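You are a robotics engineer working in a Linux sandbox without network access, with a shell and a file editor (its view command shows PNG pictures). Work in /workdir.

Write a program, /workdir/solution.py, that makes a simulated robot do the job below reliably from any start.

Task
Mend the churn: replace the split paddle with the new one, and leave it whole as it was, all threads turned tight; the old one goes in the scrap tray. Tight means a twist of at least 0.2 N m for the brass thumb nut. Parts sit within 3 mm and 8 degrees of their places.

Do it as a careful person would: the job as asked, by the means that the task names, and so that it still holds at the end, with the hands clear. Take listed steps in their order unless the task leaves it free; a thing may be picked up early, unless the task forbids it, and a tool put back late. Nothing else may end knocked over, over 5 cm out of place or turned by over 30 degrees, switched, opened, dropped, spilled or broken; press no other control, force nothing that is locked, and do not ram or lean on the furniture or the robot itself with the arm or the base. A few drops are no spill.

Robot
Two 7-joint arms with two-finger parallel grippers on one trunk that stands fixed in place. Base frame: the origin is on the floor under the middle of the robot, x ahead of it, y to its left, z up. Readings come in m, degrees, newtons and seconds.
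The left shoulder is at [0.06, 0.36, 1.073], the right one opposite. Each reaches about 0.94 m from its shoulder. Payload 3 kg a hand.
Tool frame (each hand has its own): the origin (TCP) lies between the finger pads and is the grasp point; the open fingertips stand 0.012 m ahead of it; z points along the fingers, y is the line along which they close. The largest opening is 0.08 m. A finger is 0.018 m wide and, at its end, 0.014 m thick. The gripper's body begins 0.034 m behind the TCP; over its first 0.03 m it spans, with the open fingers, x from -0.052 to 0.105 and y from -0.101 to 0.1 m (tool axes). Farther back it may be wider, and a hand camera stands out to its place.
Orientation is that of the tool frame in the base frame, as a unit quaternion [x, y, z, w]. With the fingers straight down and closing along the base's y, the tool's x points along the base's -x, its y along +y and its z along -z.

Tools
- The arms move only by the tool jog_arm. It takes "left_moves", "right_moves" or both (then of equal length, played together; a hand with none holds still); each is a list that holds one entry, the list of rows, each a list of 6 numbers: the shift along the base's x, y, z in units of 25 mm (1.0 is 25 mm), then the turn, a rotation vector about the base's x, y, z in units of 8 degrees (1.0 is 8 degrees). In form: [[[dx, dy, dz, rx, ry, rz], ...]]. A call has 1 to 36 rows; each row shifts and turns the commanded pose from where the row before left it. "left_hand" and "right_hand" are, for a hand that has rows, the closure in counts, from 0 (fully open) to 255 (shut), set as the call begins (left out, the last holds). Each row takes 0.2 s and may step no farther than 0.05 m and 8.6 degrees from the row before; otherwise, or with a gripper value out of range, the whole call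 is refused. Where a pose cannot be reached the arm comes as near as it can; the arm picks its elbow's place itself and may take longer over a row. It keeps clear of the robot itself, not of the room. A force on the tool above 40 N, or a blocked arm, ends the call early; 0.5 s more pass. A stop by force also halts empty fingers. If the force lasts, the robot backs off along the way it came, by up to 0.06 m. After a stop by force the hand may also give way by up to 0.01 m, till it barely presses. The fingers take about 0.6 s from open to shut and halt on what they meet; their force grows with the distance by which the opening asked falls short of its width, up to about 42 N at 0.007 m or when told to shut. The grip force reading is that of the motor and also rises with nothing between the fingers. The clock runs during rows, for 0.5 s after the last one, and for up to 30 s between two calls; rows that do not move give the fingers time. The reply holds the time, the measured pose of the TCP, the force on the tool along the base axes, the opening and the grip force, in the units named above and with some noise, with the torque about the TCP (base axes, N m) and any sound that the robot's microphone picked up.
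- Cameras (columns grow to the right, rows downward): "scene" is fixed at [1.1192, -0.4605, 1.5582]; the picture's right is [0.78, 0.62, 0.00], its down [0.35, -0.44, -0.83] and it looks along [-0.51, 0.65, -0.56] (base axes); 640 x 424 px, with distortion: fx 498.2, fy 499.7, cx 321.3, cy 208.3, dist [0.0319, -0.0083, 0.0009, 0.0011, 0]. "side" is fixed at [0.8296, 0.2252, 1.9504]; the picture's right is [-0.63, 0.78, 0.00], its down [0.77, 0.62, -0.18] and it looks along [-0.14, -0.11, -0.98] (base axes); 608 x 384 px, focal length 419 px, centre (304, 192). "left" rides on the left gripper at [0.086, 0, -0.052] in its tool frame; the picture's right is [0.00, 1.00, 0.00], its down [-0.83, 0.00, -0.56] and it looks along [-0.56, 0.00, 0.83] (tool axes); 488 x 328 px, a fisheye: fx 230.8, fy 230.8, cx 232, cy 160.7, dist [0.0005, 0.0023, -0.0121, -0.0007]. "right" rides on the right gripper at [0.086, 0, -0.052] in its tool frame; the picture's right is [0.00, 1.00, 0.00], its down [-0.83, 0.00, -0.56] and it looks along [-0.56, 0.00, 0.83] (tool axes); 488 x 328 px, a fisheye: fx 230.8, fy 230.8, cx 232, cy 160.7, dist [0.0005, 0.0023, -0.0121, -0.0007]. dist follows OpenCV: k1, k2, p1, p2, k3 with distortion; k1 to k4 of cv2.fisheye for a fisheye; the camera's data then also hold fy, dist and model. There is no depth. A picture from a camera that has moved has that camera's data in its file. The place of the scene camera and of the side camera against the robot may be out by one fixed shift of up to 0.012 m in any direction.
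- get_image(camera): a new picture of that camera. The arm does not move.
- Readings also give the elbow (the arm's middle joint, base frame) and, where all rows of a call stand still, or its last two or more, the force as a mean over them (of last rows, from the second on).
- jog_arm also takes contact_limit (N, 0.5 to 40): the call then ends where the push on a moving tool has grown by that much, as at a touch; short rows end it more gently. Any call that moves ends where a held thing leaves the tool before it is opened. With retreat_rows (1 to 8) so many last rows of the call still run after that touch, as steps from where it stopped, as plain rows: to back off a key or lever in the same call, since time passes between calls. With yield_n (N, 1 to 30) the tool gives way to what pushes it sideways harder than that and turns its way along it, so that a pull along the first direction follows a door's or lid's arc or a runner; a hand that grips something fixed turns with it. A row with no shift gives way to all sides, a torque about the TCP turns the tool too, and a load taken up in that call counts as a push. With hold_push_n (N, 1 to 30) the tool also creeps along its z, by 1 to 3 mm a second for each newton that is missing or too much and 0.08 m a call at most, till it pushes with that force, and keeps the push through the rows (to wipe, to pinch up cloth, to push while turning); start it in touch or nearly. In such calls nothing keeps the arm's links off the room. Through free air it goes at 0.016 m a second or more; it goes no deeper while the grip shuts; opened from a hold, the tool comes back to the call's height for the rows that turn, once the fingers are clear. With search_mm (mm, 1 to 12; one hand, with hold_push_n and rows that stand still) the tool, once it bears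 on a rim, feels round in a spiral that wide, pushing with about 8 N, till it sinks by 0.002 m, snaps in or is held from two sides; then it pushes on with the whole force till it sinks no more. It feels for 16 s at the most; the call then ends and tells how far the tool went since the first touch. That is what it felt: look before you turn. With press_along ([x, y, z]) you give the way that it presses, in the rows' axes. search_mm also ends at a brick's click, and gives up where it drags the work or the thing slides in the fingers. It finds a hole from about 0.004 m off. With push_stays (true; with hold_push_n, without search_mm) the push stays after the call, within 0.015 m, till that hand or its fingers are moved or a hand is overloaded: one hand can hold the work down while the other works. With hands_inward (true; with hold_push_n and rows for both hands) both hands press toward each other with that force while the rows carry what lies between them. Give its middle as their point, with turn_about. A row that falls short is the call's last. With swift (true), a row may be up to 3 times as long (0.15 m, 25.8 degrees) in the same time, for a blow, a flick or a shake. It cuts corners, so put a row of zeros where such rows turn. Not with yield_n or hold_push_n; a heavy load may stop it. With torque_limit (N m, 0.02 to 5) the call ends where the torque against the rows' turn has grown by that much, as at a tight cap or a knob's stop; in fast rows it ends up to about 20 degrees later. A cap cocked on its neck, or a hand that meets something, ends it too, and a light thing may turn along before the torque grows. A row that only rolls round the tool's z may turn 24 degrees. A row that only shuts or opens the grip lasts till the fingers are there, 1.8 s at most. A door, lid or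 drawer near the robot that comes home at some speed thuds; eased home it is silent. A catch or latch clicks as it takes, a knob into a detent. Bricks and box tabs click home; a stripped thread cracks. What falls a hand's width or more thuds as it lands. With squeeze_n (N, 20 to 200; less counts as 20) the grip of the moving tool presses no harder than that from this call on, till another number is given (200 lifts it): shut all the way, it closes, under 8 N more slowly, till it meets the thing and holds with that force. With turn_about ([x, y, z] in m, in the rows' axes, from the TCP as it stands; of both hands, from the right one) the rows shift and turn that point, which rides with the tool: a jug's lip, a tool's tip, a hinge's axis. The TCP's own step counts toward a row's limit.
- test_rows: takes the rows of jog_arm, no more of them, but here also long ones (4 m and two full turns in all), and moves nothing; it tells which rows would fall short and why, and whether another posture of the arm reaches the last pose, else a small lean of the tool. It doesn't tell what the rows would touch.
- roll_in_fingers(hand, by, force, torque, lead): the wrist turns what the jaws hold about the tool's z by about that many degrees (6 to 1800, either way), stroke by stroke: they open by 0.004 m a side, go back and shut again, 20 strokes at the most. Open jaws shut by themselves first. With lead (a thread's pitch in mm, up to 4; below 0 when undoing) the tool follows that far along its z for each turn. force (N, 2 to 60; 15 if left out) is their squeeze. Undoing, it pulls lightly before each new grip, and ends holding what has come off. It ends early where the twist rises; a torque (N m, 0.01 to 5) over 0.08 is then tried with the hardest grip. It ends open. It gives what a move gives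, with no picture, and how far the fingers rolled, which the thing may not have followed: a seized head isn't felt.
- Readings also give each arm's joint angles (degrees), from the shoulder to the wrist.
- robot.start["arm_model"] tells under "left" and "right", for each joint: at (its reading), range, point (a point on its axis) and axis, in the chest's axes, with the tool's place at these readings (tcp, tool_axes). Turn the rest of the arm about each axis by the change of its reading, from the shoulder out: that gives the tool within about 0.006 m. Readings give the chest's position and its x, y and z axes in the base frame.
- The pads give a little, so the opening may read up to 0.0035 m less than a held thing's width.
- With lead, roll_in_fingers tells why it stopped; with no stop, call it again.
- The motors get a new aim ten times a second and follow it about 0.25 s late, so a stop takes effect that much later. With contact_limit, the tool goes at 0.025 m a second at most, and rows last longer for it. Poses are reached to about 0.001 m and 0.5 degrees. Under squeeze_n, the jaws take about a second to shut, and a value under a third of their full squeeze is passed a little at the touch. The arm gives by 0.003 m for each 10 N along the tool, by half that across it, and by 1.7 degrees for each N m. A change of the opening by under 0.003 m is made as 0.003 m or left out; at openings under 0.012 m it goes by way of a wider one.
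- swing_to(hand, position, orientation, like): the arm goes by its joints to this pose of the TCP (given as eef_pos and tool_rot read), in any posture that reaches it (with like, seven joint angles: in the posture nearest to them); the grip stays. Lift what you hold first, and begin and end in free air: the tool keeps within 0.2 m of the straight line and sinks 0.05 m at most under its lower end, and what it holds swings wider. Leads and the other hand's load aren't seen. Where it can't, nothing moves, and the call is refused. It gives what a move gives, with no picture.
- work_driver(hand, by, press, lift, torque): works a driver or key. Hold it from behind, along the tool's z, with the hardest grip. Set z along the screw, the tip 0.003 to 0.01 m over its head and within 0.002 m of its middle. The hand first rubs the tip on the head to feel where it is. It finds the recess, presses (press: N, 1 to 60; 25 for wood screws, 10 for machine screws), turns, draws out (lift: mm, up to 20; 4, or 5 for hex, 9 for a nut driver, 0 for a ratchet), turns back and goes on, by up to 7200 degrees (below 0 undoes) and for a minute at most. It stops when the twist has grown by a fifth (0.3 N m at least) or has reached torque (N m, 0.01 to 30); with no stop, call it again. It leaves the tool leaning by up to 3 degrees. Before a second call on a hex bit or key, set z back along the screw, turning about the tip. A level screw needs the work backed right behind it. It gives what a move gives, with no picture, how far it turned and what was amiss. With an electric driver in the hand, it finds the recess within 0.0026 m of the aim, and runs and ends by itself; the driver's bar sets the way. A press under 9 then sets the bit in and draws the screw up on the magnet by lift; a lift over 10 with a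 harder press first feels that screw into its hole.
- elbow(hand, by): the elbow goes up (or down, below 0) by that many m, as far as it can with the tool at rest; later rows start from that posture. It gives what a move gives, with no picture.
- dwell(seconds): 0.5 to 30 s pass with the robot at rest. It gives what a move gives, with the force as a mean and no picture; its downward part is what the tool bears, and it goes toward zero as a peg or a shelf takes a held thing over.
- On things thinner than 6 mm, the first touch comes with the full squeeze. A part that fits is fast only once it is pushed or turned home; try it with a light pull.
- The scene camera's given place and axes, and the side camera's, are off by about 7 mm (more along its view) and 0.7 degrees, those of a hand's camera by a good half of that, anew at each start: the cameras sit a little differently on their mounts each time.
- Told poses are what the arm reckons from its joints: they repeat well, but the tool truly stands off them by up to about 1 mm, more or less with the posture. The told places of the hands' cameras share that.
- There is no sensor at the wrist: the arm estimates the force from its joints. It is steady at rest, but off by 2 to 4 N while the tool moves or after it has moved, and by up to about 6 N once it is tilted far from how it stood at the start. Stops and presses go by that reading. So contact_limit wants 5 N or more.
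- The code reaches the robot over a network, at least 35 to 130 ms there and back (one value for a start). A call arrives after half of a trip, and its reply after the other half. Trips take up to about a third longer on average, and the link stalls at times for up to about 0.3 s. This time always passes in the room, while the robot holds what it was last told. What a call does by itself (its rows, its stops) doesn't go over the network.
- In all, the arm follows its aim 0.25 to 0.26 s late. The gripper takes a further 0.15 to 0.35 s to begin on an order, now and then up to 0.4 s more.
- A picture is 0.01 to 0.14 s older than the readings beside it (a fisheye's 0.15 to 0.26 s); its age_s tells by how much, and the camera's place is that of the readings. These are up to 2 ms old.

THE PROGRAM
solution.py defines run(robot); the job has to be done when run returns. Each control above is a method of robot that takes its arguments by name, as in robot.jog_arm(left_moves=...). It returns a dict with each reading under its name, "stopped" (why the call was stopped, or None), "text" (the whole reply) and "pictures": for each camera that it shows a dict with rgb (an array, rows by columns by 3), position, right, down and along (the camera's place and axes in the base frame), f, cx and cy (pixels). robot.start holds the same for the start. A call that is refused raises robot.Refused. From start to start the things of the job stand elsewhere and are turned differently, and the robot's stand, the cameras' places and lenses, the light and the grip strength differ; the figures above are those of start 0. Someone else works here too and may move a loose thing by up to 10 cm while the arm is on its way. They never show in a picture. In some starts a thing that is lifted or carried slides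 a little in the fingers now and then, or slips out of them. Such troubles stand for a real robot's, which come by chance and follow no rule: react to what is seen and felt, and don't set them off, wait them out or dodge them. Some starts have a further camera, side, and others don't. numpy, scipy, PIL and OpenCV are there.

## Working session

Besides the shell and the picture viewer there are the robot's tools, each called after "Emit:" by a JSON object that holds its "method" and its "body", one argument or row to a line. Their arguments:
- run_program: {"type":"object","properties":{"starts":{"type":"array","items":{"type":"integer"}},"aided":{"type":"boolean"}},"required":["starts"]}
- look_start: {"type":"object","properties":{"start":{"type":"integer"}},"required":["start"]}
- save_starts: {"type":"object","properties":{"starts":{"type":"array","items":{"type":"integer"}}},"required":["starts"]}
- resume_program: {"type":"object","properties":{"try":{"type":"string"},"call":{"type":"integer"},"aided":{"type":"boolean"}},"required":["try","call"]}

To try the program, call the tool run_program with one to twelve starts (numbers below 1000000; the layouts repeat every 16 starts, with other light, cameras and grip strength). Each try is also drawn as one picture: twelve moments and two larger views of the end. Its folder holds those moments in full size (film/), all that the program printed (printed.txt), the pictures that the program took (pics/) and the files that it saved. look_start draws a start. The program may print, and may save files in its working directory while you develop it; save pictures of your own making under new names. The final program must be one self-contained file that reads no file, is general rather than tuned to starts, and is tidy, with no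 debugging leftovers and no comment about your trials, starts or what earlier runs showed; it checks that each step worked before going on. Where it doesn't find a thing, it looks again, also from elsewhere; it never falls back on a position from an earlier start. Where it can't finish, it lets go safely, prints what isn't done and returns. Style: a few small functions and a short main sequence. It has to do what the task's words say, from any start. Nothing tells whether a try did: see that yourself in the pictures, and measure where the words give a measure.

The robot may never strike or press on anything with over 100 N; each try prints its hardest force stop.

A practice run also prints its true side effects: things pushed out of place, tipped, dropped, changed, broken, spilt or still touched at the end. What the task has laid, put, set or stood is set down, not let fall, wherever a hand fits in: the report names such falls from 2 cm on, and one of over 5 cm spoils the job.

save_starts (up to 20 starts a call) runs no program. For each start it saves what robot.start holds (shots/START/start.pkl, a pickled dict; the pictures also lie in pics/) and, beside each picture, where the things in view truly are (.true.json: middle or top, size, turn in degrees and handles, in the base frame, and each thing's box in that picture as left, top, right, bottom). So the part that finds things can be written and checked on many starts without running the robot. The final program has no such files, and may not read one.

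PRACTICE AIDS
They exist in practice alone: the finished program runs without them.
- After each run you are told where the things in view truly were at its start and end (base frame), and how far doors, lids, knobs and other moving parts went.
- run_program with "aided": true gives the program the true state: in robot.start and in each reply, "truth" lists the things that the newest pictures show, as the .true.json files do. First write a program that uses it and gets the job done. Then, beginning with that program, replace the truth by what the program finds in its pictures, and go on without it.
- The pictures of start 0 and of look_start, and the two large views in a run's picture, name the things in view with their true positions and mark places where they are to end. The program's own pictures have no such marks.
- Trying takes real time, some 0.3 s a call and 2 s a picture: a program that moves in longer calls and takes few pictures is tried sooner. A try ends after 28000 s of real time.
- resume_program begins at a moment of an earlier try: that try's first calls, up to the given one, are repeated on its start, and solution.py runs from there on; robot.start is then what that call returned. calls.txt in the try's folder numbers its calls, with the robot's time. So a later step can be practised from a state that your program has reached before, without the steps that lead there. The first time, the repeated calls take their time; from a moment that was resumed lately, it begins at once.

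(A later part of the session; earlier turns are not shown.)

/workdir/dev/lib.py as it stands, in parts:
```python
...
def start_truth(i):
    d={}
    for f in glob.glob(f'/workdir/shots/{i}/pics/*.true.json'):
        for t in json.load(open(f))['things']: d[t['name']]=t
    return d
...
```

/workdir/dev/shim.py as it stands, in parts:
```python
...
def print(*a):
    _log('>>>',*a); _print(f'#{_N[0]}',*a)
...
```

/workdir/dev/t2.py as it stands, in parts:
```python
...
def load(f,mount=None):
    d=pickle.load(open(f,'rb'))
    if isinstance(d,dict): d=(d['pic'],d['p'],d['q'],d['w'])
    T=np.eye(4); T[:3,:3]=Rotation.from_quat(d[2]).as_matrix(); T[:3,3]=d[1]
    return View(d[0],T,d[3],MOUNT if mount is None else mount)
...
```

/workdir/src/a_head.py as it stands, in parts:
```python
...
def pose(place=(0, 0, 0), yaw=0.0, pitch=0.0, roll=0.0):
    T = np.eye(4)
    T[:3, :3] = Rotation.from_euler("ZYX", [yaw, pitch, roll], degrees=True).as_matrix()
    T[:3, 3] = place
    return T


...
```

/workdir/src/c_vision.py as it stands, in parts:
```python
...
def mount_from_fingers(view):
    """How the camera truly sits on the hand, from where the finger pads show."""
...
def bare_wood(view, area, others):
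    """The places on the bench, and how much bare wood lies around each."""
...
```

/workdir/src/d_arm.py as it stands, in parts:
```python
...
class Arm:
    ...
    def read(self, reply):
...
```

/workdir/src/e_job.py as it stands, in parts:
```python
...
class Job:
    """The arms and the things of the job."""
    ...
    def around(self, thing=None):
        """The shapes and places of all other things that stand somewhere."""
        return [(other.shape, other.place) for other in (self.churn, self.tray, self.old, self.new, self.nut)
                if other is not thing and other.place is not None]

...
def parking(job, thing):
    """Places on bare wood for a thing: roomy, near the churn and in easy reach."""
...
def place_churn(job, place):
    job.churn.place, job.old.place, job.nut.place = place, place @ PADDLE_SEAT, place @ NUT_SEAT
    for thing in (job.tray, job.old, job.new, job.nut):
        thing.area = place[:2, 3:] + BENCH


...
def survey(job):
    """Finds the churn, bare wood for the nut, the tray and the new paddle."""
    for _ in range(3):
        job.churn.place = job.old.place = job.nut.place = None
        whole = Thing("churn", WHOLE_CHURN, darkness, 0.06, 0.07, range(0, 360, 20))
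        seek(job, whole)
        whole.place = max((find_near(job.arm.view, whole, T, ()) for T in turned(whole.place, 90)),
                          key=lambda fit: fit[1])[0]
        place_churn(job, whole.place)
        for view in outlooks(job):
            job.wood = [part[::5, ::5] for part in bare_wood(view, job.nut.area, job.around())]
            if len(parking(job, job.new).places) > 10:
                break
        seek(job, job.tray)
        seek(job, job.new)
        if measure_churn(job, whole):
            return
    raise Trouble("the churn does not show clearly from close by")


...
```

```bash
cd /workdir && cat dev/build.sh dev/shim.py dev/lib.py; ls runs | tail -30; ls dev
```

```text
#!/bin/bash
cd /workdir; cat src/*.py > solution.py
[ "$1" = dev ] && cat dev/shim.py >> solution.py
python3 -m py_compile solution.py && wc -l solution.py


# ================= development shim
import pickle as _pk, time as _tm, traceback as _tb
np.set_printoptions(precision=4, suppress=True, linewidth=200)
_LOG=[]; _TR={}; _TXT=[]; _print=print; _N=[0,0.0]
def _log(*a): _TXT.append(' '.join(map(str,a)))
def print(*a):
    _log('>>>',*a); _print(f'#{_N[0]}',*a)
def _six(T): return np.r_[T[:3,3]/MM,Rotation.from_matrix(T[:3,:3]).as_euler('ZYX',degrees=True)].round(1).tolist()
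def _flush():
    open('log.txt','w').write('\n'.join(_TXT)+'\n')
class _Spy:
    def __init__(s,r): s.r=r; s.start=r.start; s.Refused=r.Refused; s.n=0; s.last=r.start; s.t0=_tm.time()
    def __getattr__(s,name):
        f=getattr(s.r,name)
        def call(**k):
            s.n+=1; _N[0]=s.n
            try: rep=f(**k)
            except s.r.Refused as e: _log('REFUSED',name,k,e); raise
            try: s.note(name,k,rep)
            except Exception: _log(_tb.format_exc())
            return rep
        return call
    def note(s,name,k,rep):
        side=k.get('camera') or k.get('hand') or ('left' if 'left_moves' in k else 'right')
        if side not in('left','right'): side='left'
        if side+'_eef_pos' not in rep: rep=dict(s.last,**rep)
        else: s.last=rep
        _N[1]=rep['time']
        T=pose(rep[side+'_eef_pos']); T[:3,:3]=Rotation.from_quat(rep[side+'_tool_rot']).as_matrix()
        kk={a:b for a,b in k.items() if not a.endswith('_moves')}
        rows=np.array(k.get(side+'_moves',[[]])[0]).reshape(-1,6)
        _log(f"#{s.n} t{rep['time']:.1f} {side[0].upper()} {name[:4]} n{len(rows)} d{(rows.sum(0)*[25,25,25,8,8,8]).round(1).tolist()} {kk} -> {_six(T@inv(DOWN))} F{rep[side+'_force']} T{rep[side+'_ft_torque']} w{rep[side+'_gripper_width']} g{rep[side+'_gripper_force']} q7 {rep[side+'_joint angles'][6]}".replace(', ',','), ('STOP '+rep['stopped'][:110]) if rep['stopped'] else '')
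        ex=[l for l in rep['text'].split('\n') if l.strip() and not l.startswith(('right_','chest','left_','time','left joints','right joints','stopped'))]
        if ex and name!='get_image': _log('      |',' | '.join(ex)[:700])
        if name=='get_image':
            _LOG.append(dict(n=s.n,side=k['camera'],pic=rep['pictures'][k['camera']],tool=T,w=rep[side+'_gripper_width'],truth=rep.get('truth')))
            _TR.clear(); _TR.update({t['name'].replace('brass ',''):t for t in rep.get('truth') or []})
            if _TR: _log('      truth',{n:(t.get('centre') or t.get('top'),t.get('yaw'),t.get('tilt')) for n,t in _TR.items() if any(w in n for w in('paddle','nut','scrap','churn'))})
def _wrap(name):
    f=globals()[name]
    def g(view,thing,*a):
        t=_tm.process_time(); r=f(view,thing,*a)
        if _D[0]==0 or name=='find':
            _log(f'      {name} {thing.name}:',None if r[0] is None else _six(r[0]),'support %.2f cpu %.1f'%(r[1],_tm.process_time()-t))
            if _LOG: _LOG[-1].setdefault('finds',[]).append((name,thing.name,r,view.mount))
        return r
    def h(*a):
        _D[0]+=1
        try: return g(*a)
        finally: _D[0]-=1
    globals()[name]=h if name=='find' else g
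_D=[0]
for _n in('find','find_near','find_in_hand'): _wrap(_n)
def _step(f):
    def g(job):
        _log('=====',f.__name__); f(job)
        _log('   places',{t.name:_six(t.place) for t in(job.churn,job.tray,job.old,job.new,job.nut) if t.place is not None},'mount',_six(inv(MOUNT)@job.arms['left'].mount))
        _flush()
    g.__name__=f.__name__; return g
STEPS=tuple(_step(f) for f in STEPS)
_run=run
def run(robot):
    for side in('left','right'):
        T=pose(robot.start[side+'_eef_pos']); T[:3,:3]=Rotation.from_quat(robot.start[side+'_tool_rot']).as_matrix()
        if side in robot.start.get('pictures',{}): _LOG.insert(0,dict(n=0,side=side,pic=robot.start['pictures'][side],tool=T,w=robot.start[side+'_gripper_width'],truth=robot.start.get('truth')))
    try: _run(_Spy(robot))
    except Exception: print(_tb.format_exc()[-600:])
    finally:
        _pk.dump(_LOG,open('log.pkl','wb')); _flush(); _print('robot time',_N[1])
import glob,pickle,json,time
import numpy as np
np.set_printoptions(precision=4, suppress=True, linewidth=170)
exec(''.join(open(f).read() for f in sorted(glob.glob('/workdir/src/*.py'))))
def tool_of(rep,side):
    T=np.eye(4); T[:3,:3]=Rotation.from_quat(rep[side+'_tool_rot']).as_matrix(); T[:3,3]=rep[side+'_eef_pos']; return T
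def view_of(rep,side,mount=None):
    return View(rep['pictures'][side],tool_of(rep,side),rep[side+'_gripper_width'],MOUNT if mount is None else mount)
def start_truth(i):
    d={}
    for f in glob.glob(f'/workdir/shots/{i}/pics/*.true.json'):
        for t in json.load(open(f))['things']: d[t['name']]=t
    return d
def overlay(v,items,sc=2,box=None,text=''):
    im=cv2.resize(v.lens['rgb'][:,:,::-1],None,fx=sc,fy=sc,interpolation=cv2.INTER_CUBIC)
    for it in items:
        shape,T=it[:2]
        if T is None: continue
        e=shape.edges if shape is v.hand else v.visible(shape,T,it[2] if len(it)>2 else ())
        for u in v.pixels(apply(inv(v.camera)@T,e[:,:3]*MM)): cv2.circle(im,tuple(((u+.5)*sc*16-8).astype(int).tolist()),12,(0,255,0),-1,shift=4)
    if box: im=im[int(box[1]*sc):int(box[3]*sc),int(box[0]*sc):int(box[2]*sc)].copy()
    cv2.putText(im,text,(4,14),0,.5,(0,0,255),1)
    return im
def grid(ims,cols,f='/workdir/view/a.png'):
    ims=list(ims)
    while len(ims)%cols: ims.append(ims[0]*0)
    cv2.imwrite(f,np.vstack([np.hstack(ims[i:i+cols]) for i in range(0,len(ims),cols)]))
def six(T): return np.r_[T[:3,3]/MM,Rotation.from_matrix(T[:3,:3]).as_rotvec(degrees=True)].round(2)
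007_start0
008_start0
008_start9
009_start0
009_start17
009_start19
009_start24
009_start28
009_start9
013_start0
013_start1
013_start2
013_start24
013_start3
013_start4
013_start5
013_start9
014_start1
015_start0
015_start10
015_start11
015_start12
015_start13
015_start14
015_start15
015_start3
015_start4
015_start6
015_start7
015_start8
base.py
build.sh
e1.py
e2.py
e3.py
e4.py
e5.py
e6.py
lay.py
lib.py
m1.py
m2.py
m3.py
m4.py
m5.py
m6.py
m7.py
mock.py
mont.py
p1.py
p2.py
sheet.py
shim.py
t1.py
t10.py
t11.py
t12.py
t13.py
t14.py
t15.py
t16.py
t17.py
t2.py
t3.py
t4.py
t5.py
t6.py
t7.py
t8.py
t9.py
vis0.py
zoom.py
```

```bash
cd /workdir && dev/build.sh dev && cat dev/t14.py && cat dev/mock.py && ls runs/015_start4 runs/015_start4/* | head -50; head -30 runs/015_start4/log.txt | cut -c1-260
```

```text
1078 solution.py
import sys
exec(open('dev/lib.py').read())
Arm=lambda *a:None
out=[]
for i in range(int(sys.argv[1]),76,2):
    s=pickle.load(open(f'shots/{i}/start.pkl','rb')); tr=start_truth(i)
    for side in('left','right'):
        job=Job(None); job.churn.shape=WHOLE_CHURN
        v=view_of(s,side); v.mount,ms=mount_from_fingers(v)
        T,sup=find(v,job.churn,())
        ce=tr['split paddle']['centre']
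        if T is None: print(i,side,'no churn'); continue
        fits=[find_near(v,job.churn,G,()) for G in turned(T,90)]; T2,sup2=max(fits,key=lambda f:f[1])
        e=norm(T[:2,3]-ce[:2])
        if e>.012 or sup<SURE or abs(heading(T2))>5 or abs(heading(T))>5: print(i,side,'churn',round(sup,2),int(e*1000),round(heading(T)),round(heading(T2)),np.round([f[1] for f in fits],2))
        if sup<SURE: continue
        o=[(CHURN,T2),(PADDLE,T2@PADDLE_SEAT),(NUT,T2@NUT_SEAT)]
        for th,n,per in((job.tray,'scrap tray',180),(job.new,'new paddle',90)):
            th.area=T2[:2,3:]+BENCH
            T,sup=find(v,th,o); ce=tr[n].get('centre') or tr[n]['top']
            if T is None: print(i,side,n,'none'); continue
            e=norm(T[:2,3]-ce[:2]); ey=(heading(T)-tr[n]['yaw']+per/2)%per-per/2
            if e>.014 or abs(ey)>6 or sup<SURE: print(i,side,n,round(sup,2),int(e*1000),round(ey))
            o.append((th.shape,T))
import sys,copy
exec(open('dev/lib.py').read())
S0=pickle.load(open('shots/0/start.pkl','rb'))
LAY=[]
for i in range(16):
    tr=start_truth(i); s=pickle.load(open(f'shots/{i}/start.pkl','rb'))
    LAY.append((tr,{k:tool_of(s,k) for k in('left','right')}))
class Mock:
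    class Refused(Exception): pass
    def __init__(s,i,rng=None):
        tr,s.T=copy.deepcopy(LAY[i]); s.w={'left':.08,'right':.08}; s.t=0; s.held={}; s.turns=6.7; s.n=0; s.minroom=1; s.pics=0; s.log=[]
        ch=pose((*tr['split paddle']['centre'][:2],.86))
        s.P={'churn':ch,'split paddle':ch@PADDLE_SEAT,'thumb nut':ch@NUT_SEAT,'new paddle':pose((*tr['new paddle']['centre'][:2],.86),tr['new paddle']['yaw']),'scrap tray':pose((*(tr['scrap tray'].get('top') or tr['scrap tray']['centre'])[:2],.86),tr['scrap tray']['yaw'])}
        if rng is not None:
            while 1:
                a=rng.uniform(0,6.28); T=pose(np.array([np.cos(a),np.sin(a),0])*rng.uniform(.03,.1))@s.P['new paddle']@pose(yaw=rng.uniform(0,90)); r=T[:3,3]-ch[:3,3]
                if -.05<r[0]<.25 and abs(r[1])<.41 and clearance(T[:3,3][None],[(CHURN,ch),(TRAY,s.P['scrap tray'])])[0]>.05: break
            s.P['new paddle']=T
        s.start=dict(s.reply(),arm_model=S0['arm_model'],pictures={'left':0,'right':0}); s.start['chest position']=S0['chest position']
    def reply(s,stopped=None):
        r={'stopped':stopped,'time':s.t,'text':''}
        for k in s.T: r.update({k+'_eef_pos':s.T[k][:3,3].copy(),k+'_tool_rot':Rotation.from_matrix(s.T[k][:3,:3]).as_quat(),k+'_gripper_width':s.w[k],k+'_ft_torque':[0,0,getattr(s,'tw',0)*(s.w[k]<.03)]})
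        return r
    def get_image(s,camera): s.t+=.6; s.pics+=1; return dict(s.reply(),pictures={camera:0})
    def roll_in_fingers(s,**k): s.t+=10; return dict(s.reply(),**{'fingers rolled':5})
    def jog_arm(s,**k):
        side='left' if 'left_moves' in k else 'right'; rows=np.array(k[side+'_moves'][0]); s.t+=.6; s.n+=1; arm=Arm.__new__(Arm); arm.shoulder=np.array([.06,.36 if side=='left' else -.36,1.073]); arm.sign=1 if side=='left' else -1
        assert 1<=len(rows)<=36
        if side+'_hand' in k:
            w=.08*(1-k[side+'_hand']/255); s.t+=.6*(len(rows)==1)
            if w>.01: s.held.pop(side,None); s.w[side]=w; s.tw=0
            else:
                s.w[side]=0
                for n,T in s.P.items():
                    d=(inv(T)@s.T[side])[:3,3]
                    if n=='thumb nut' and norm(d-[0,0,.016])<.006 or 'paddle' in n and abs(norm(d[:2])-.031)<.004 and abs(d[2]-.032)<.006:
                        s.w[side]=.0272 if 'nut' in n else .006; s.held[side]=(n,inv(s.T[side])@T)
        for r in rows:
            sh,an=norm(r[:3])*.025,norm(r[3:])*8
            if sh>.05 or an>(24 if norm(r[3:5])<.05 and sh<.001 else 8.6): raise s.Refused(f'row {r}')
            s.t+=max(.2,sh/.025 if 'contact_limit' in k else 0)
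            T=s.T[side].copy(); T[:3,3]+=r[:3]*.025; T[:3,:3]=Rotation.from_rotvec(r[3:]*8,degrees=True).as_matrix()@T[:3,:3]
            n,H=s.held.get(side,(None,0)); ch=s.P['churn']
            onstud=n=='thumb nut' and norm(s.P[n][:2,3]-ch[:2,3])<.002 and s.P[n][2,3]<1.017
            if onstud:
                if s.turns>0 and r[2]>.1 and abs(r[5])<.01: return s.reply('contact')
                s.turns=max(0,s.turns-r[5]*8/360)
                s.tw=.4*(s.turns>6.0 and r[5]<0); s.turns=min(s.turns,6.0) if r[5]<0 else s.turns
            if n:
                N=T@H; floor=.86
                if norm(N[:2,3]-ch[:2,3])<.003: floor=.964 if 'paddle' in n else 1.0155 if s.turns==0 and abs(r[5])<1 else 1.0
                elif norm(N[:2,3]-s.P['scrap tray'][:2,3])<.05: floor=.864
                if N[2,3]<floor-1e-4 and r[2]<0:
                    T[2,3]+=floor-N[2,3]; s.T[side]=T; s.P[n]=T@H; return s.reply('contact')
                s.P[n]=N
                if onstud and s.turns>0 and r[5]<0: s.P[n][2,3]=1.008+(6-s.turns)*.00125
            s.T[side]=T
            if arm.spare_reach(T)<-.003: s.log.append(('reach',side,round(arm.spare_reach(T),3)))
            if abs(arm.numbers(T)[3]-arm.middle_yaw(T))>160: s.log.append(('twist',side))
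            sh={'churn':CHURN,'scrap tray':TRAY,'thumb nut':NUT}
            s.minroom=min(s.minroom,arm.room(T,[(sh.get(m,PADDLE),P) for m,P in s.P.items() if m!=n and norm(P[:3,3]-T[:3,3])>.06 or m=='churn']))
        return s.reply()
class View:
    def __init__(s,p,tool,o,m): s.tool=tool
    def visible(s,*a): return None
def mount_from_fingers(v): return MOUNT,1
def adjust(a,b,d): return np.zeros(len(d)),1
def find(v,t,o): return R.P[t.name].copy(),1
def find_near(v,t,g,o):
    T=min(turned(R.P[t.name],90),key=lambda T:norm(turn_between(T,g))) if t.name!='thumb nut' else pose(R.P[t.name][:3,3],heading(g))
    return T,1*close(T,g,.015,10)
def find_in_hand(v,t,g): return v.tool@inv(g),1
def bare_wood(v,a,o):
    x,y=np.meshgrid(np.arange(*a[0],CELL),np.arange(*a[1],CELL),indexing='ij'); c=R.P['churn'][:3,3]
    return np.dstack([x,y,x*0+.86]),np.min([x-c[0]+.09,c[0]+.29-x,.45-abs(y-c[1])],0)
_plan=plan
def plan(job,thing,*a):
    r=_plan(job,thing,*a)
    if thing is job.new: R.choice=(R.choice or ())+(r[0].side,round(np.degrees(np.arccos(-r[1][2,2]))))
    return r
N=int(sys.argv[1]); rng=np.random.default_rng(0) if len(sys.argv)>2 else None
for i in range(N):
    R=Mock(i%16,rng); R.choice=None; rel=(R.P['new paddle']-R.P['churn'])[:2,3]; t=time.time(); run(R)
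    print(i,'churn',R.P['churn'][:2,3],'rel',rel.round(3),R.choice,'t %.0f calls %d pics %d room %.3f cpu %.1f'%(R.t,R.n,R.pics,R.minroom,time.time()-t),R.log[:3])
runs/015_start4/calls.txt
runs/015_start4/film.png
runs/015_start4/log.pkl
runs/015_start4/log.txt
runs/015_start4/printed.txt
runs/015_start4/solution.py

runs/015_start4:
calls.txt
film
film.png
log.pkl
log.txt
pics
printed.txt
solution.py

runs/015_start4/film:
00_0s.png
01_16s.png
02_28s.png
03_44s.png
04_56s.png
05_66s.png
06_78s.png
07_89s.png
08_100s.png
09_119s.png
10_136s.png
11_148s.png

runs/015_start4/pics:
000_left.json
000_left.png
000_right.json
000_right.png
000_scene.json
000_scene.png
000_side.json
000_side.png
004_left.json
004_left.png
007_left.json
007_left.png
076_left.json
076_left.png
083_left.json
083_left.png
086_left.json
086_left.png
===== calibrate
#1 t3.6 R jog_ n12 d[-48.7,-295.6,32.6,0.0,-0.0,0.0] {} -> [420.2,-419.8,1250.3,0.0,0.0,0.0] F[1.3,2.1,2.7] T[-0.08,0.21,-0.13] w0.0801 g0.1 q7 -2.1 
   places {} mount [-0.3, 1.8, 4.0, -0.1, 0.0, -0.0]
===== survey
      find churn: [677.1, 44.7, 860.0, -1.5, 0.0, 0.0] support 0.74 cpu 0.9
      find_near churn: [677.2, 44.7, 859.9, -1.5, 0.0, 0.0] support 0.74 cpu 0.1
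      find_near churn: [676.6, 45.0, 860.8, 88.4, 0.0, 0.0] support 0.58 cpu 0.1
      find_near churn: [676.9, 44.8, 860.2, 178.4, 0.0, 0.0] support 0.68 cpu 0.1
      find_near churn: [677.1, 44.8, 860.3, -91.7, 0.0, 0.0] support 0.60 cpu 0.1
      find scrap tray: [697.5, 243.3, 858.7, 86.6, 0.0, 0.0] support 0.71 cpu 0.7
      find new paddle: [798.2, -189.1, 859.0, 22.6, 0.0, 0.0] support 0.77 cpu 0.7
#2 t10.2 L jog_ n13 d[226.9,-135.7,-242.1,0.0,-0.1,0.0] {'left_hand': 108} -> [677.1,43.8,1064.2,0.0,0.1,0.0] F[-0.8,-0.3,1.8] T[0.13,-0.18,0.01] w0.0458 g0.0 q7 30.1 
#3 t10.2 L get_ n0 d[0.0,0.0,0.0,0.0,0.0,0.0] {'camera': 'left'} -> [677.1,43.8,1064.2,0.0,0.1,0.0] F[-0.8,-0.3,1.8] T[0.13,-0.18,0.01] w0.0458 g0.0 q7 30.1 
      truth {'new paddle': ([0.802, -0.18, 0.882], 114.0, 0), 'thumb nut': ([0.68, 0.05, 1.017], -90.0, 0), 'split paddle': ([0.68, 0.05, 0.986], -90.0, 0), 'scrap tray': ([0.697, 0.249, 0.871], -93.0, 0)}
      find_near churn: [678.6, 48.7, 860.5, -0.6, 0.0, 0.0] support 0.78 cpu 0.1
#4 t12.8 L jog_ n8 d[0.0,0.0,0.0,0.0,0.0,-170.0] {} -> [676.9,44.2,1063.9,-170.1,0.1,-0.3] F[-0.4,-0.1,-0.2] T[-0.22,-0.17,0.03] w0.0458 g0.0 q7 -132.8 
#5 t13.7 L jog_ n1 d[0.0,0.0,0.0,0.0,0.0,0.0] {} -> [676.9,44.0,1064.0,-169.8,0.1,-0.2] F[-0.2,-0.4,-0.2] T[-0.2,-0.14,0.0] w0.0458 g0.0 q7 -132.6 
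#6 t13.7 L get_ n0 d[0.0,0.0,0.0,0.0,0.0,0.0] {'camera': 'left'} -> [676.9,44.0,1064.0,-169.8,0.1,-0.2] F[-0.2,-0.4,-0.2] T[-0.2,-0.14,0.0] w0.0458 g0.0 q7 -132.6 
      truth {'new paddle': ([0.802, -0.18, 0.882], 114.0, 0), 'thumb nut': ([0.68, 0.05, 1.017], -90.0, 0), 'split paddle': ([0.68, 0.05, 0.986], -90.0, 0), 'scrap tray': ([0.697, 0.249, 0.871], -93.0, 0)}
   places {'churn': [679.2, 49.1, 860.1, -0.6, 0.0, 0.0], 'scrap tray': [697.5, 243.3, 858.7, 86.6, 0.0, 0.0], 'split paddle': [679.2, 49.1, 964.1, -0.6, 0.0, 0.0], 'new paddle': [798.2, -189.1, 859.0, 22.6, 0.0, 0.0], 'thumb nut': [679.2, 49.1, 1008.1, -0.6, 
===== undo_nut
#7 t15.1 L jog_ n3 d[0.0,-0.0,0.0,-0.0,-0.0,-48.7] {} -> [677.1,43.5,1064.4,140.8,0.0,0.1] F[-1.4,-1.0,1.2] T[0.09,-0.28,0.06] w0.0458 g0.1 q7 -179.6 
#8 t15.9 L jog_ n1 d[2.1,4.4,-14.8,0.0,0.0,0.0] {} -> [679.4,48.5,1049.4,141.4,0.0,0.0] F[-2.2,-0.8,1.3] T[-0.15,-0.29,0.06] w0.0458 g0.0 q7 -179.2 
#9 t17.7 L jog_ n6 d[0.0,0.0,-25.3,0.0,0.0,0.0] {'contact_limit': 8} -> [679.1,48.4,1024.1,141.4,0.0,0.0] F[-0.2,0.8,0.9] T[-0.26,-0.02,0.02] w0.0458 g0.1 q7 -178.6 
#10 t18.9 L jog_ n1 d[0.0,0.0,0.0,0.0,0.0,0.0] {'left_hand': 255} -> [679.5,49.1,1023.5,141.4,0.0,0.0] F[0.1,3.6,1.1] T[-0.44,0.01,-0.23] w0.0269 g42.6 q7 -178.6 
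#11 t22.1 L jog_ n13 d[0.0,0.0,1.0,0.0,-0.0,294.0] {} -> [679.5,49.0,1024.5,75.5,-0.0,-0.2] F[-0.6,3.2,0.3] T[-0.08,-0.21,0.04] w0.0269 g41.6 q7 101.2 
#12 t23.3 L jog_ n5 d[0.0,0.0,20.0,0.0,0.0,0.0] {'contact_limit': 8} -> [679.5,49.0,1024.6,75.3,-0.2,0.0] F[-0.8,0.8,0.5] T[-0.04,-0.19,0.09] w0.0269 g41.9 q7 101.1 STOP stopped in row 3 (left hand): the force on the tool changed by as much as was asked; the c
#13 t24.6 L jog_ n1 d[0.0,0.0,0.0,0.0,0.0,0.0] {'left_hand': 134} -> [679.3,48.5,1024.6,75.3,-0.2,0.0] F[-2.1,0.7,0.3] T[-0.18,-0.27,-0.01] w0.0381 g0.1 q7 101.1 
#14 t27.8 L jog_ n13 d[0.0,0.0,0.0,0.0,-0.0,-294.0] {} -> [679.2,48.2,1025.1,140.7,0.1,-0.3] F[-2.0,-1.2,0.4] T[0.01,-0.26,-0.08] w0.0381 g0.1 q7 -179.5 
#15 t28.6 L jog_ n1 d[-0.3,0.1,0.6,-0.1,-0.1,-0.0] {} -> [679.0,48.2,1025.6,141.4,0.1,-0.3] F[-1.4,-0.6,-0.2] T[-0.04,-0.21,-0.09] w0.0381 g0.0 q7 -179.1 
```

```bash
cd /workdir && cat > dev/t18.py <<'EOF'
import sys
exec(open('dev/lib.py').read())
class R: pass
for i in range(int(sys.argv[1]),76,2):
    s=pickle.load(open(f'shots/{i}/start.pkl','rb')); tr=start_truth(i)
    r=R(); r.start=s
    job=Job(r); arm=job.arm
    arm.mount,ms=mount_from_fingers(arm.view); arm.view.mount=arm.mount
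    ce=tr['split paddle']['centre']
    place_churn(job,pose((ce[0],ce[1],.86)))
    job.wood=[p[::5,::5] for p in bare_wood(arm.view,job.nut.area,job.around())]
    n0=len(parking(job,job.new).places)
    for th,n in((job.tray,'scrap tray'),(job.new,'new paddle')):
        c=tr[n].get('centre') or tr[n]['top']; th.place=pose((c[0],c[1],.86),tr[n]['yaw'])
    P=parking(job,job.nut).places
    rel=np.array([T[:2,3]-ce[:2] for T in P])
    edge=np.minimum(np.minimum(rel[:,0]+.1,.3-rel[:,0]),.46-abs(rel[:,1])) if len(P) else [0]
    print(i,n0,len(P),'best',rel[0].round(3) if len(P) else None,'edge',np.round(edge[0],3),np.round(np.min(edge),3), sorted(tr))
EOF
(python3 dev/t18.py 0 > /tmp/a0.txt 2>&1 &  python3 dev/t18.py 1 > /tmp/a1.txt 2>&1; wait); sort -n /tmp/a0.txt /tmp/a1.txt | cut -c1-220 | head -80
```

```text
0 40 40 best [-0.02  0.16] edge 0.08 0.04 ['brass thumb nut', 'new paddle', 'scrap tray', 'split paddle']
1 40 40 best [-0.02  0.36] edge 0.08 0.04 ['brass thumb nut', 'new paddle', 'scrap tray', 'split paddle']
2 40 40 best [-0.02  0.22] edge 0.08 0.06 ['brass thumb nut', 'new paddle', 'scrap tray', 'split paddle']
3 40 40 best [-0.02  0.34] edge 0.08 0.06 ['brass thumb nut', 'new paddle', 'scrap tray', 'split paddle']
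4 40 40 best [0.02 0.36] edge 0.1 0.04 ['brass thumb nut', 'new paddle', 'scrap tray', 'split paddle']
5 40 40 best [-0.04  0.16] edge 0.06 0.04 ['brass thumb nut', 'new paddle', 'scrap tray', 'split paddle']
6 40 40 best [-0.04 -0.16] edge 0.06 0.04 ['brass thumb nut', 'new paddle', 'scrap tray', 'split paddle']
7 40 40 best [-0.04  0.16] edge 0.06 0.04 ['brass thumb nut', 'new paddle', 'scrap tray', 'split paddle']
8 40 40 best [0.   0.36] edge 0.1 0.04 ['brass thumb nut', 'new paddle', 'scrap tray', 'split paddle']
9 40 40 best [-0.02  0.34] edge 0.08 0.06 ['brass thumb nut', 'new paddle', 'scrap tray', 'split paddle']
10 40 40 best [-0.02  0.16] edge 0.08 0.06 ['brass thumb nut', 'new paddle', 'scrap tray', 'split paddle']
11 40 40 best [-0.02 -0.18] edge 0.08 0.04 ['brass thumb nut', 'new paddle', 'scrap tray', 'split paddle']
12 40 40 best [-0.04  0.16] edge 0.06 0.04 ['brass thumb nut', 'new paddle', 'scrap tray', 'split paddle']
13 40 40 best [-0.02  0.36] edge 0.08 0.04 ['brass thumb nut', 'new paddle', 'scrap tray', 'split paddle']
14 40 40 best [-0.04  0.16] edge 0.06 0.04 ['brass thumb nut', 'new paddle', 'scrap tray', 'split paddle']
15 40 40 best [-0.04 -0.18] edge 0.06 0.04 ['brass thumb nut', 'new paddle', 'scrap tray', 'split paddle']
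16 40 40 best [-0.02  0.16] edge 0.08 0.04 ['brass thumb nut', 'new paddle', 'scrap tray', 'split paddle']
17 40 40 best [-0.02  0.36] edge 0.08 0.04 ['brass thumb nut', 'new paddle', 'scrap tray', 'split paddle']
18 40 40 best [-0.04  0.16] edge 0.06 0.06 ['brass thumb nut', 'new paddle', 'scrap tray', 'split paddle']
19 40 40 best [-0.04 -0.18] edge 0.06 0.04 ['brass thumb nut', 'new paddle', 'scrap tray', 'split paddle']
20 40 40 best [0.   0.38] edge 0.08 0.04 ['brass thumb nut', 'new paddle', 'scrap tray', 'split paddle']
21 40 40 best [-0.04  0.16] edge 0.06 0.04 ['brass thumb nut', 'new paddle', 'scrap tray', 'split paddle']
22 40 40 best [-0.04 -0.18] edge 0.06 0.04 ['brass thumb nut', 'new paddle', 'scrap tray', 'split paddle']
23 40 40 best [-0.02  0.16] edge 0.08 0.06 ['brass thumb nut', 'new paddle', 'scrap tray', 'split paddle']
24 40 40 best [ 0.   -0.18] edge 0.1 0.06 ['brass thumb nut', 'new paddle', 'scrap tray', 'split paddle']
25 40 40 best [-0.02  0.34] edge 0.08 0.04 ['brass thumb nut', 'new paddle', 'scrap tray', 'split paddle']
26 40 40 best [-0.02  0.16] edge 0.08 0.06 ['brass thumb nut', 'new paddle', 'scrap tray', 'split paddle']
27 40 40 best [-0.04 -0.18] edge 0.06 0.04 ['brass thumb nut', 'new paddle', 'scrap tray', 'split paddle']
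28 40 40 best [-0.04  0.16] edge 0.06 0.04 ['brass thumb nut', 'new paddle', 'scrap tray', 'split paddle']
29 40 40 best [-0.02  0.36] edge 0.08 0.06 ['brass thumb nut', 'new paddle', 'scrap tray', 'split paddle']
30 40 40 best [-0.04  0.16] edge 0.06 0.04 ['brass thumb nut', 'new paddle', 'scrap tray', 'split paddle']
31 40 40 best [-0.04 -0.16] edge 0.06 0.04 ['brass thumb nut', 'new paddle', 'scrap tray', 'split paddle']
32 40 40 best [-0.04  0.16] edge 0.06 0.04 ['brass thumb nut', 'new paddle', 'scrap tray', 'split paddle']
33 40 40 best [-0.02  0.36] edge 0.08 0.04 ['brass thumb nut', 'new paddle', 'scrap tray', 'split paddle']
34 40 40 best [-0.04  0.16] edge 0.06 0.06 ['brass thumb nut', 'new paddle', 'scrap tray', 'split paddle']
35 40 40 best [-0.02  0.34] edge 0.08 0.04 ['brass thumb nut', 'new paddle', 'scrap tray', 'split paddle']
36 40 40 best [0.   0.38] edge 0.08 0.06 ['brass thumb nut', 'new paddle', 'scrap tray', 'split paddle']
37 40 40 best [-0.04  0.16] edge 0.06 0.04 ['brass thumb nut', 'new paddle', 'scrap tray', 'split paddle']
38 35 40 best [-0.04  0.38] edge 0.06 0.04 ['brass thumb nut', 'new paddle', 'scrap tray', 'split paddle']
39 40 40 best [-0.04  0.16] edge 0.06 0.04 ['brass thumb nut', 'new paddle', 'scrap tray', 'split paddle']
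40 40 40 best [-0.02 -0.2 ] edge 0.08 0.06 ['brass thumb nut', 'new paddle', 'scrap tray', 'split paddle']
41 40 40 best [0.   0.36] edge 0.1 0.04 ['brass thumb nut', 'new paddle', 'scrap tray', 'split paddle']
42 40 40 best [-0.02  0.18] edge 0.08 0.06 ['brass thumb nut', 'new paddle', 'scrap tray', 'split paddle']
43 40 40 best [-0.04  0.14] edge 0.06 0.04 ['brass thumb nut', 'new paddle', 'scrap tray', 'split paddle']
44 40 40 best [-0.02  0.16] edge 0.08 0.04 ['brass thumb nut', 'new paddle', 'scrap tray', 'split paddle']
45 40 40 best [-0.02  0.36] edge 0.08 0.04 ['brass thumb nut', 'new paddle', 'scrap tray', 'split paddle']
46 40 40 best [-0.02  0.32] edge 0.08 0.06 ['brass thumb nut', 'new paddle', 'scrap tray', 'split paddle']
47 40 40 best [-0.06  0.12] edge 0.04 0.04 ['brass thumb nut', 'new paddle', 'scrap tray', 'split paddle']
48 40 40 best [-0.02  0.16] edge 0.08 0.04 ['brass thumb nut', 'new paddle', 'scrap tray', 'split paddle']
49 40 40 best [-0.02  0.36] edge 0.08 0.04 ['brass thumb nut', 'new paddle', 'scrap tray', 'split paddle']
50 40 40 best [-0.02  0.24] edge 0.08 0.06 ['brass thumb nut', 'new paddle', 'scrap tray', 'split paddle']
51 40 40 best [-0.02 -0.18] edge 0.08 0.04 ['brass thumb nut', 'new paddle', 'scrap tray', 'split paddle']
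52 40 40 best [0.   0.38] edge 0.08 0.04 ['brass thumb nut', 'new paddle', 'scrap tray', 'split paddle']
53 40 40 best [-0.04  0.16] edge 0.06 0.04 ['brass thumb nut', 'new paddle', 'scrap tray', 'split paddle']
54 40 40 best [-0.04 -0.2 ] edge 0.06 0.04 ['brass thumb nut', 'new paddle', 'scrap tray', 'split paddle']
55 40 40 best [-0.04  0.16] edge 0.06 0.04 ['brass thumb nut', 'new paddle', 'scrap tray', 'split paddle']
56 40 40 best [0.   0.36] edge 0.1 0.04 ['brass thumb nut', 'new paddle', 'scrap tray', 'split paddle']
57 40 40 best [0.   0.36] edge 0.1 0.04 ['brass thumb nut', 'new paddle', 'scrap tray', 'split paddle']
58 40 40 best [-0.02  0.16] edge 0.08 0.06 ['brass thumb nut', 'new paddle', 'scrap tray', 'split paddle']
59 40 40 best [0.   0.14] edge 0.1 0.04 ['brass thumb nut', 'new paddle', 'scrap tray', 'split paddle']
60 40 40 best [-0.02  0.16] edge 0.08 0.06 ['brass thumb nut', 'new paddle', 'scrap tray', 'split paddle']
61 40 40 best [-0.02  0.36] edge 0.08 0.06 ['brass thumb nut', 'new paddle', 'scrap tray', 'split paddle']
62 40 40 best [-0.02  0.32] edge 0.08 0.06 ['brass thumb nut', 'new paddle', 'scrap tray', 'split paddle']
63 40 40 best [-0.04 -0.18] edge 0.06 0.04 ['brass thumb nut', 'new paddle', 'scrap tray', 'split paddle']
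64 40 40 best [-0.04  0.16] edge 0.06 0.04 ['brass thumb nut', 'new paddle', 'scrap tray', 'split paddle']
65 40 40 best [-0.02  0.36] edge 0.08 0.06 ['brass thumb nut', 'new paddle', 'scrap tray', 'split paddle']
66 40 40 best [-0.02  0.22] edge 0.08 0.06 ['brass thumb nut', 'new paddle', 'scrap tray', 'split paddle']
67 40 40 best [-0.02  0.34] edge 0.08 0.04 ['brass thumb nut', 'new paddle', 'scrap tray', 'split paddle']
68 40 40 best [0.04 0.36] edge 0.1 0.04 ['brass thumb nut', 'new paddle', 'scrap tray', 'split paddle']
69 40 40 best [-0.04  0.16] edge 0.06 0.04 ['brass thumb nut', 'new paddle', 'scrap tray', 'split paddle']
70 40 40 best [-0.04 -0.16] edge 0.06 0.04 ['brass thumb nut', 'new paddle', 'scrap tray', 'split paddle']
71 40 40 best [-0.04  0.16] edge 0.06 0.04 ['brass thumb nut', 'new paddle', 'scrap tray', 'split paddle']
72 40 40 best [ 0.  -0.2] edge 0.1 0.06 ['brass thumb nut', 'new paddle', 'scrap tray', 'split paddle']
73 40 40 best [-0.02  0.34] edge 0.08 0.04 ['brass thumb nut', 'new paddle', 'scrap tray', 'split paddle']
74 40 40 best [-0.02  0.18] edge 0.08 0.04 ['brass thumb nut', 'new paddle', 'scrap tray', 'split paddle']
75 40 40 best [-0.04  0.14] edge 0.06 0.04 ['brass thumb nut', 'new paddle', 'scrap tray', 'split paddle']
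```

```bash
cd /workdir && python3 - <<'EOF'
s=open('src/e_job.py').read()
s=s.replace("bare_wood(view, job.nut.area, job.around())","bare_wood(view, job.nut.area + (0.02, -0.02), job.around())")
open('src/e_job.py','w').write(s)
EOF
sed -i 's/bare_wood(arm.view,job.nut.area,/bare_wood(arm.view,job.nut.area+(.02,-.02),/' dev/t18.py
(python3 dev/t18.py 0 > /tmp/a0.txt 2>&1 &  python3 dev/t18.py 1 > /tmp/a1.txt 2>&1; wait); sort -n /tmp/a0.txt /tmp/a1.txt | cut -d"'" -f1 | head -16;  sort -n -k2 /tmp/a0.txt /tmp/a1.txt | cut -d"'" -f1 | head -5; dev/build.sh dev
```

```text
0 40 40 best [-0.02  0.16] edge 0.08 0.06 [
1 40 40 best [0.   0.36] edge 0.1 0.06 [
2 40 40 best [-0.02  0.2 ] edge 0.08 0.06 [
3 40 40 best [0.   0.36] edge 0.1 0.06 [
4 40 40 best [0.02 0.36] edge 0.1 0.06 [
5 40 40 best [-0.02  0.16] edge 0.08 0.06 [
6 25 40 best [ 0.   -0.18] edge 0.1 0.06 [
7 40 40 best [-0.02  0.16] edge 0.08 0.06 [
8 40 40 best [0.   0.36] edge 0.1 0.06 [
9 40 40 best [0.   0.34] edge 0.1 0.06 [
10 40 40 best [-0.02  0.16] edge 0.08 0.06 [
11 40 40 best [-0.02 -0.18] edge 0.08 0.06 [
12 40 40 best [-0.02  0.18] edge 0.08 0.06 [
13 40 40 best [0.02 0.36] edge 0.1 0.06 [
14 40 40 best [0.   0.34] edge 0.1 0.06 [
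15 40 40 best [0.16 0.14] edge 0.14 0.06 [
70 19 40 best [-0.02 -0.18] edge 0.08 0.06 [
38 24 40 best [-0.04  0.14] edge 0.06 0.06 [
6 25 40 best [ 0.   -0.18] edge 0.1 0.06 [
54 26 40 best [-0.02 -0.2 ] edge 0.08 0.06 [
22 33 40 best [-0.02 -0.2 ] edge 0.08 0.06 [
1078 solution.py
```

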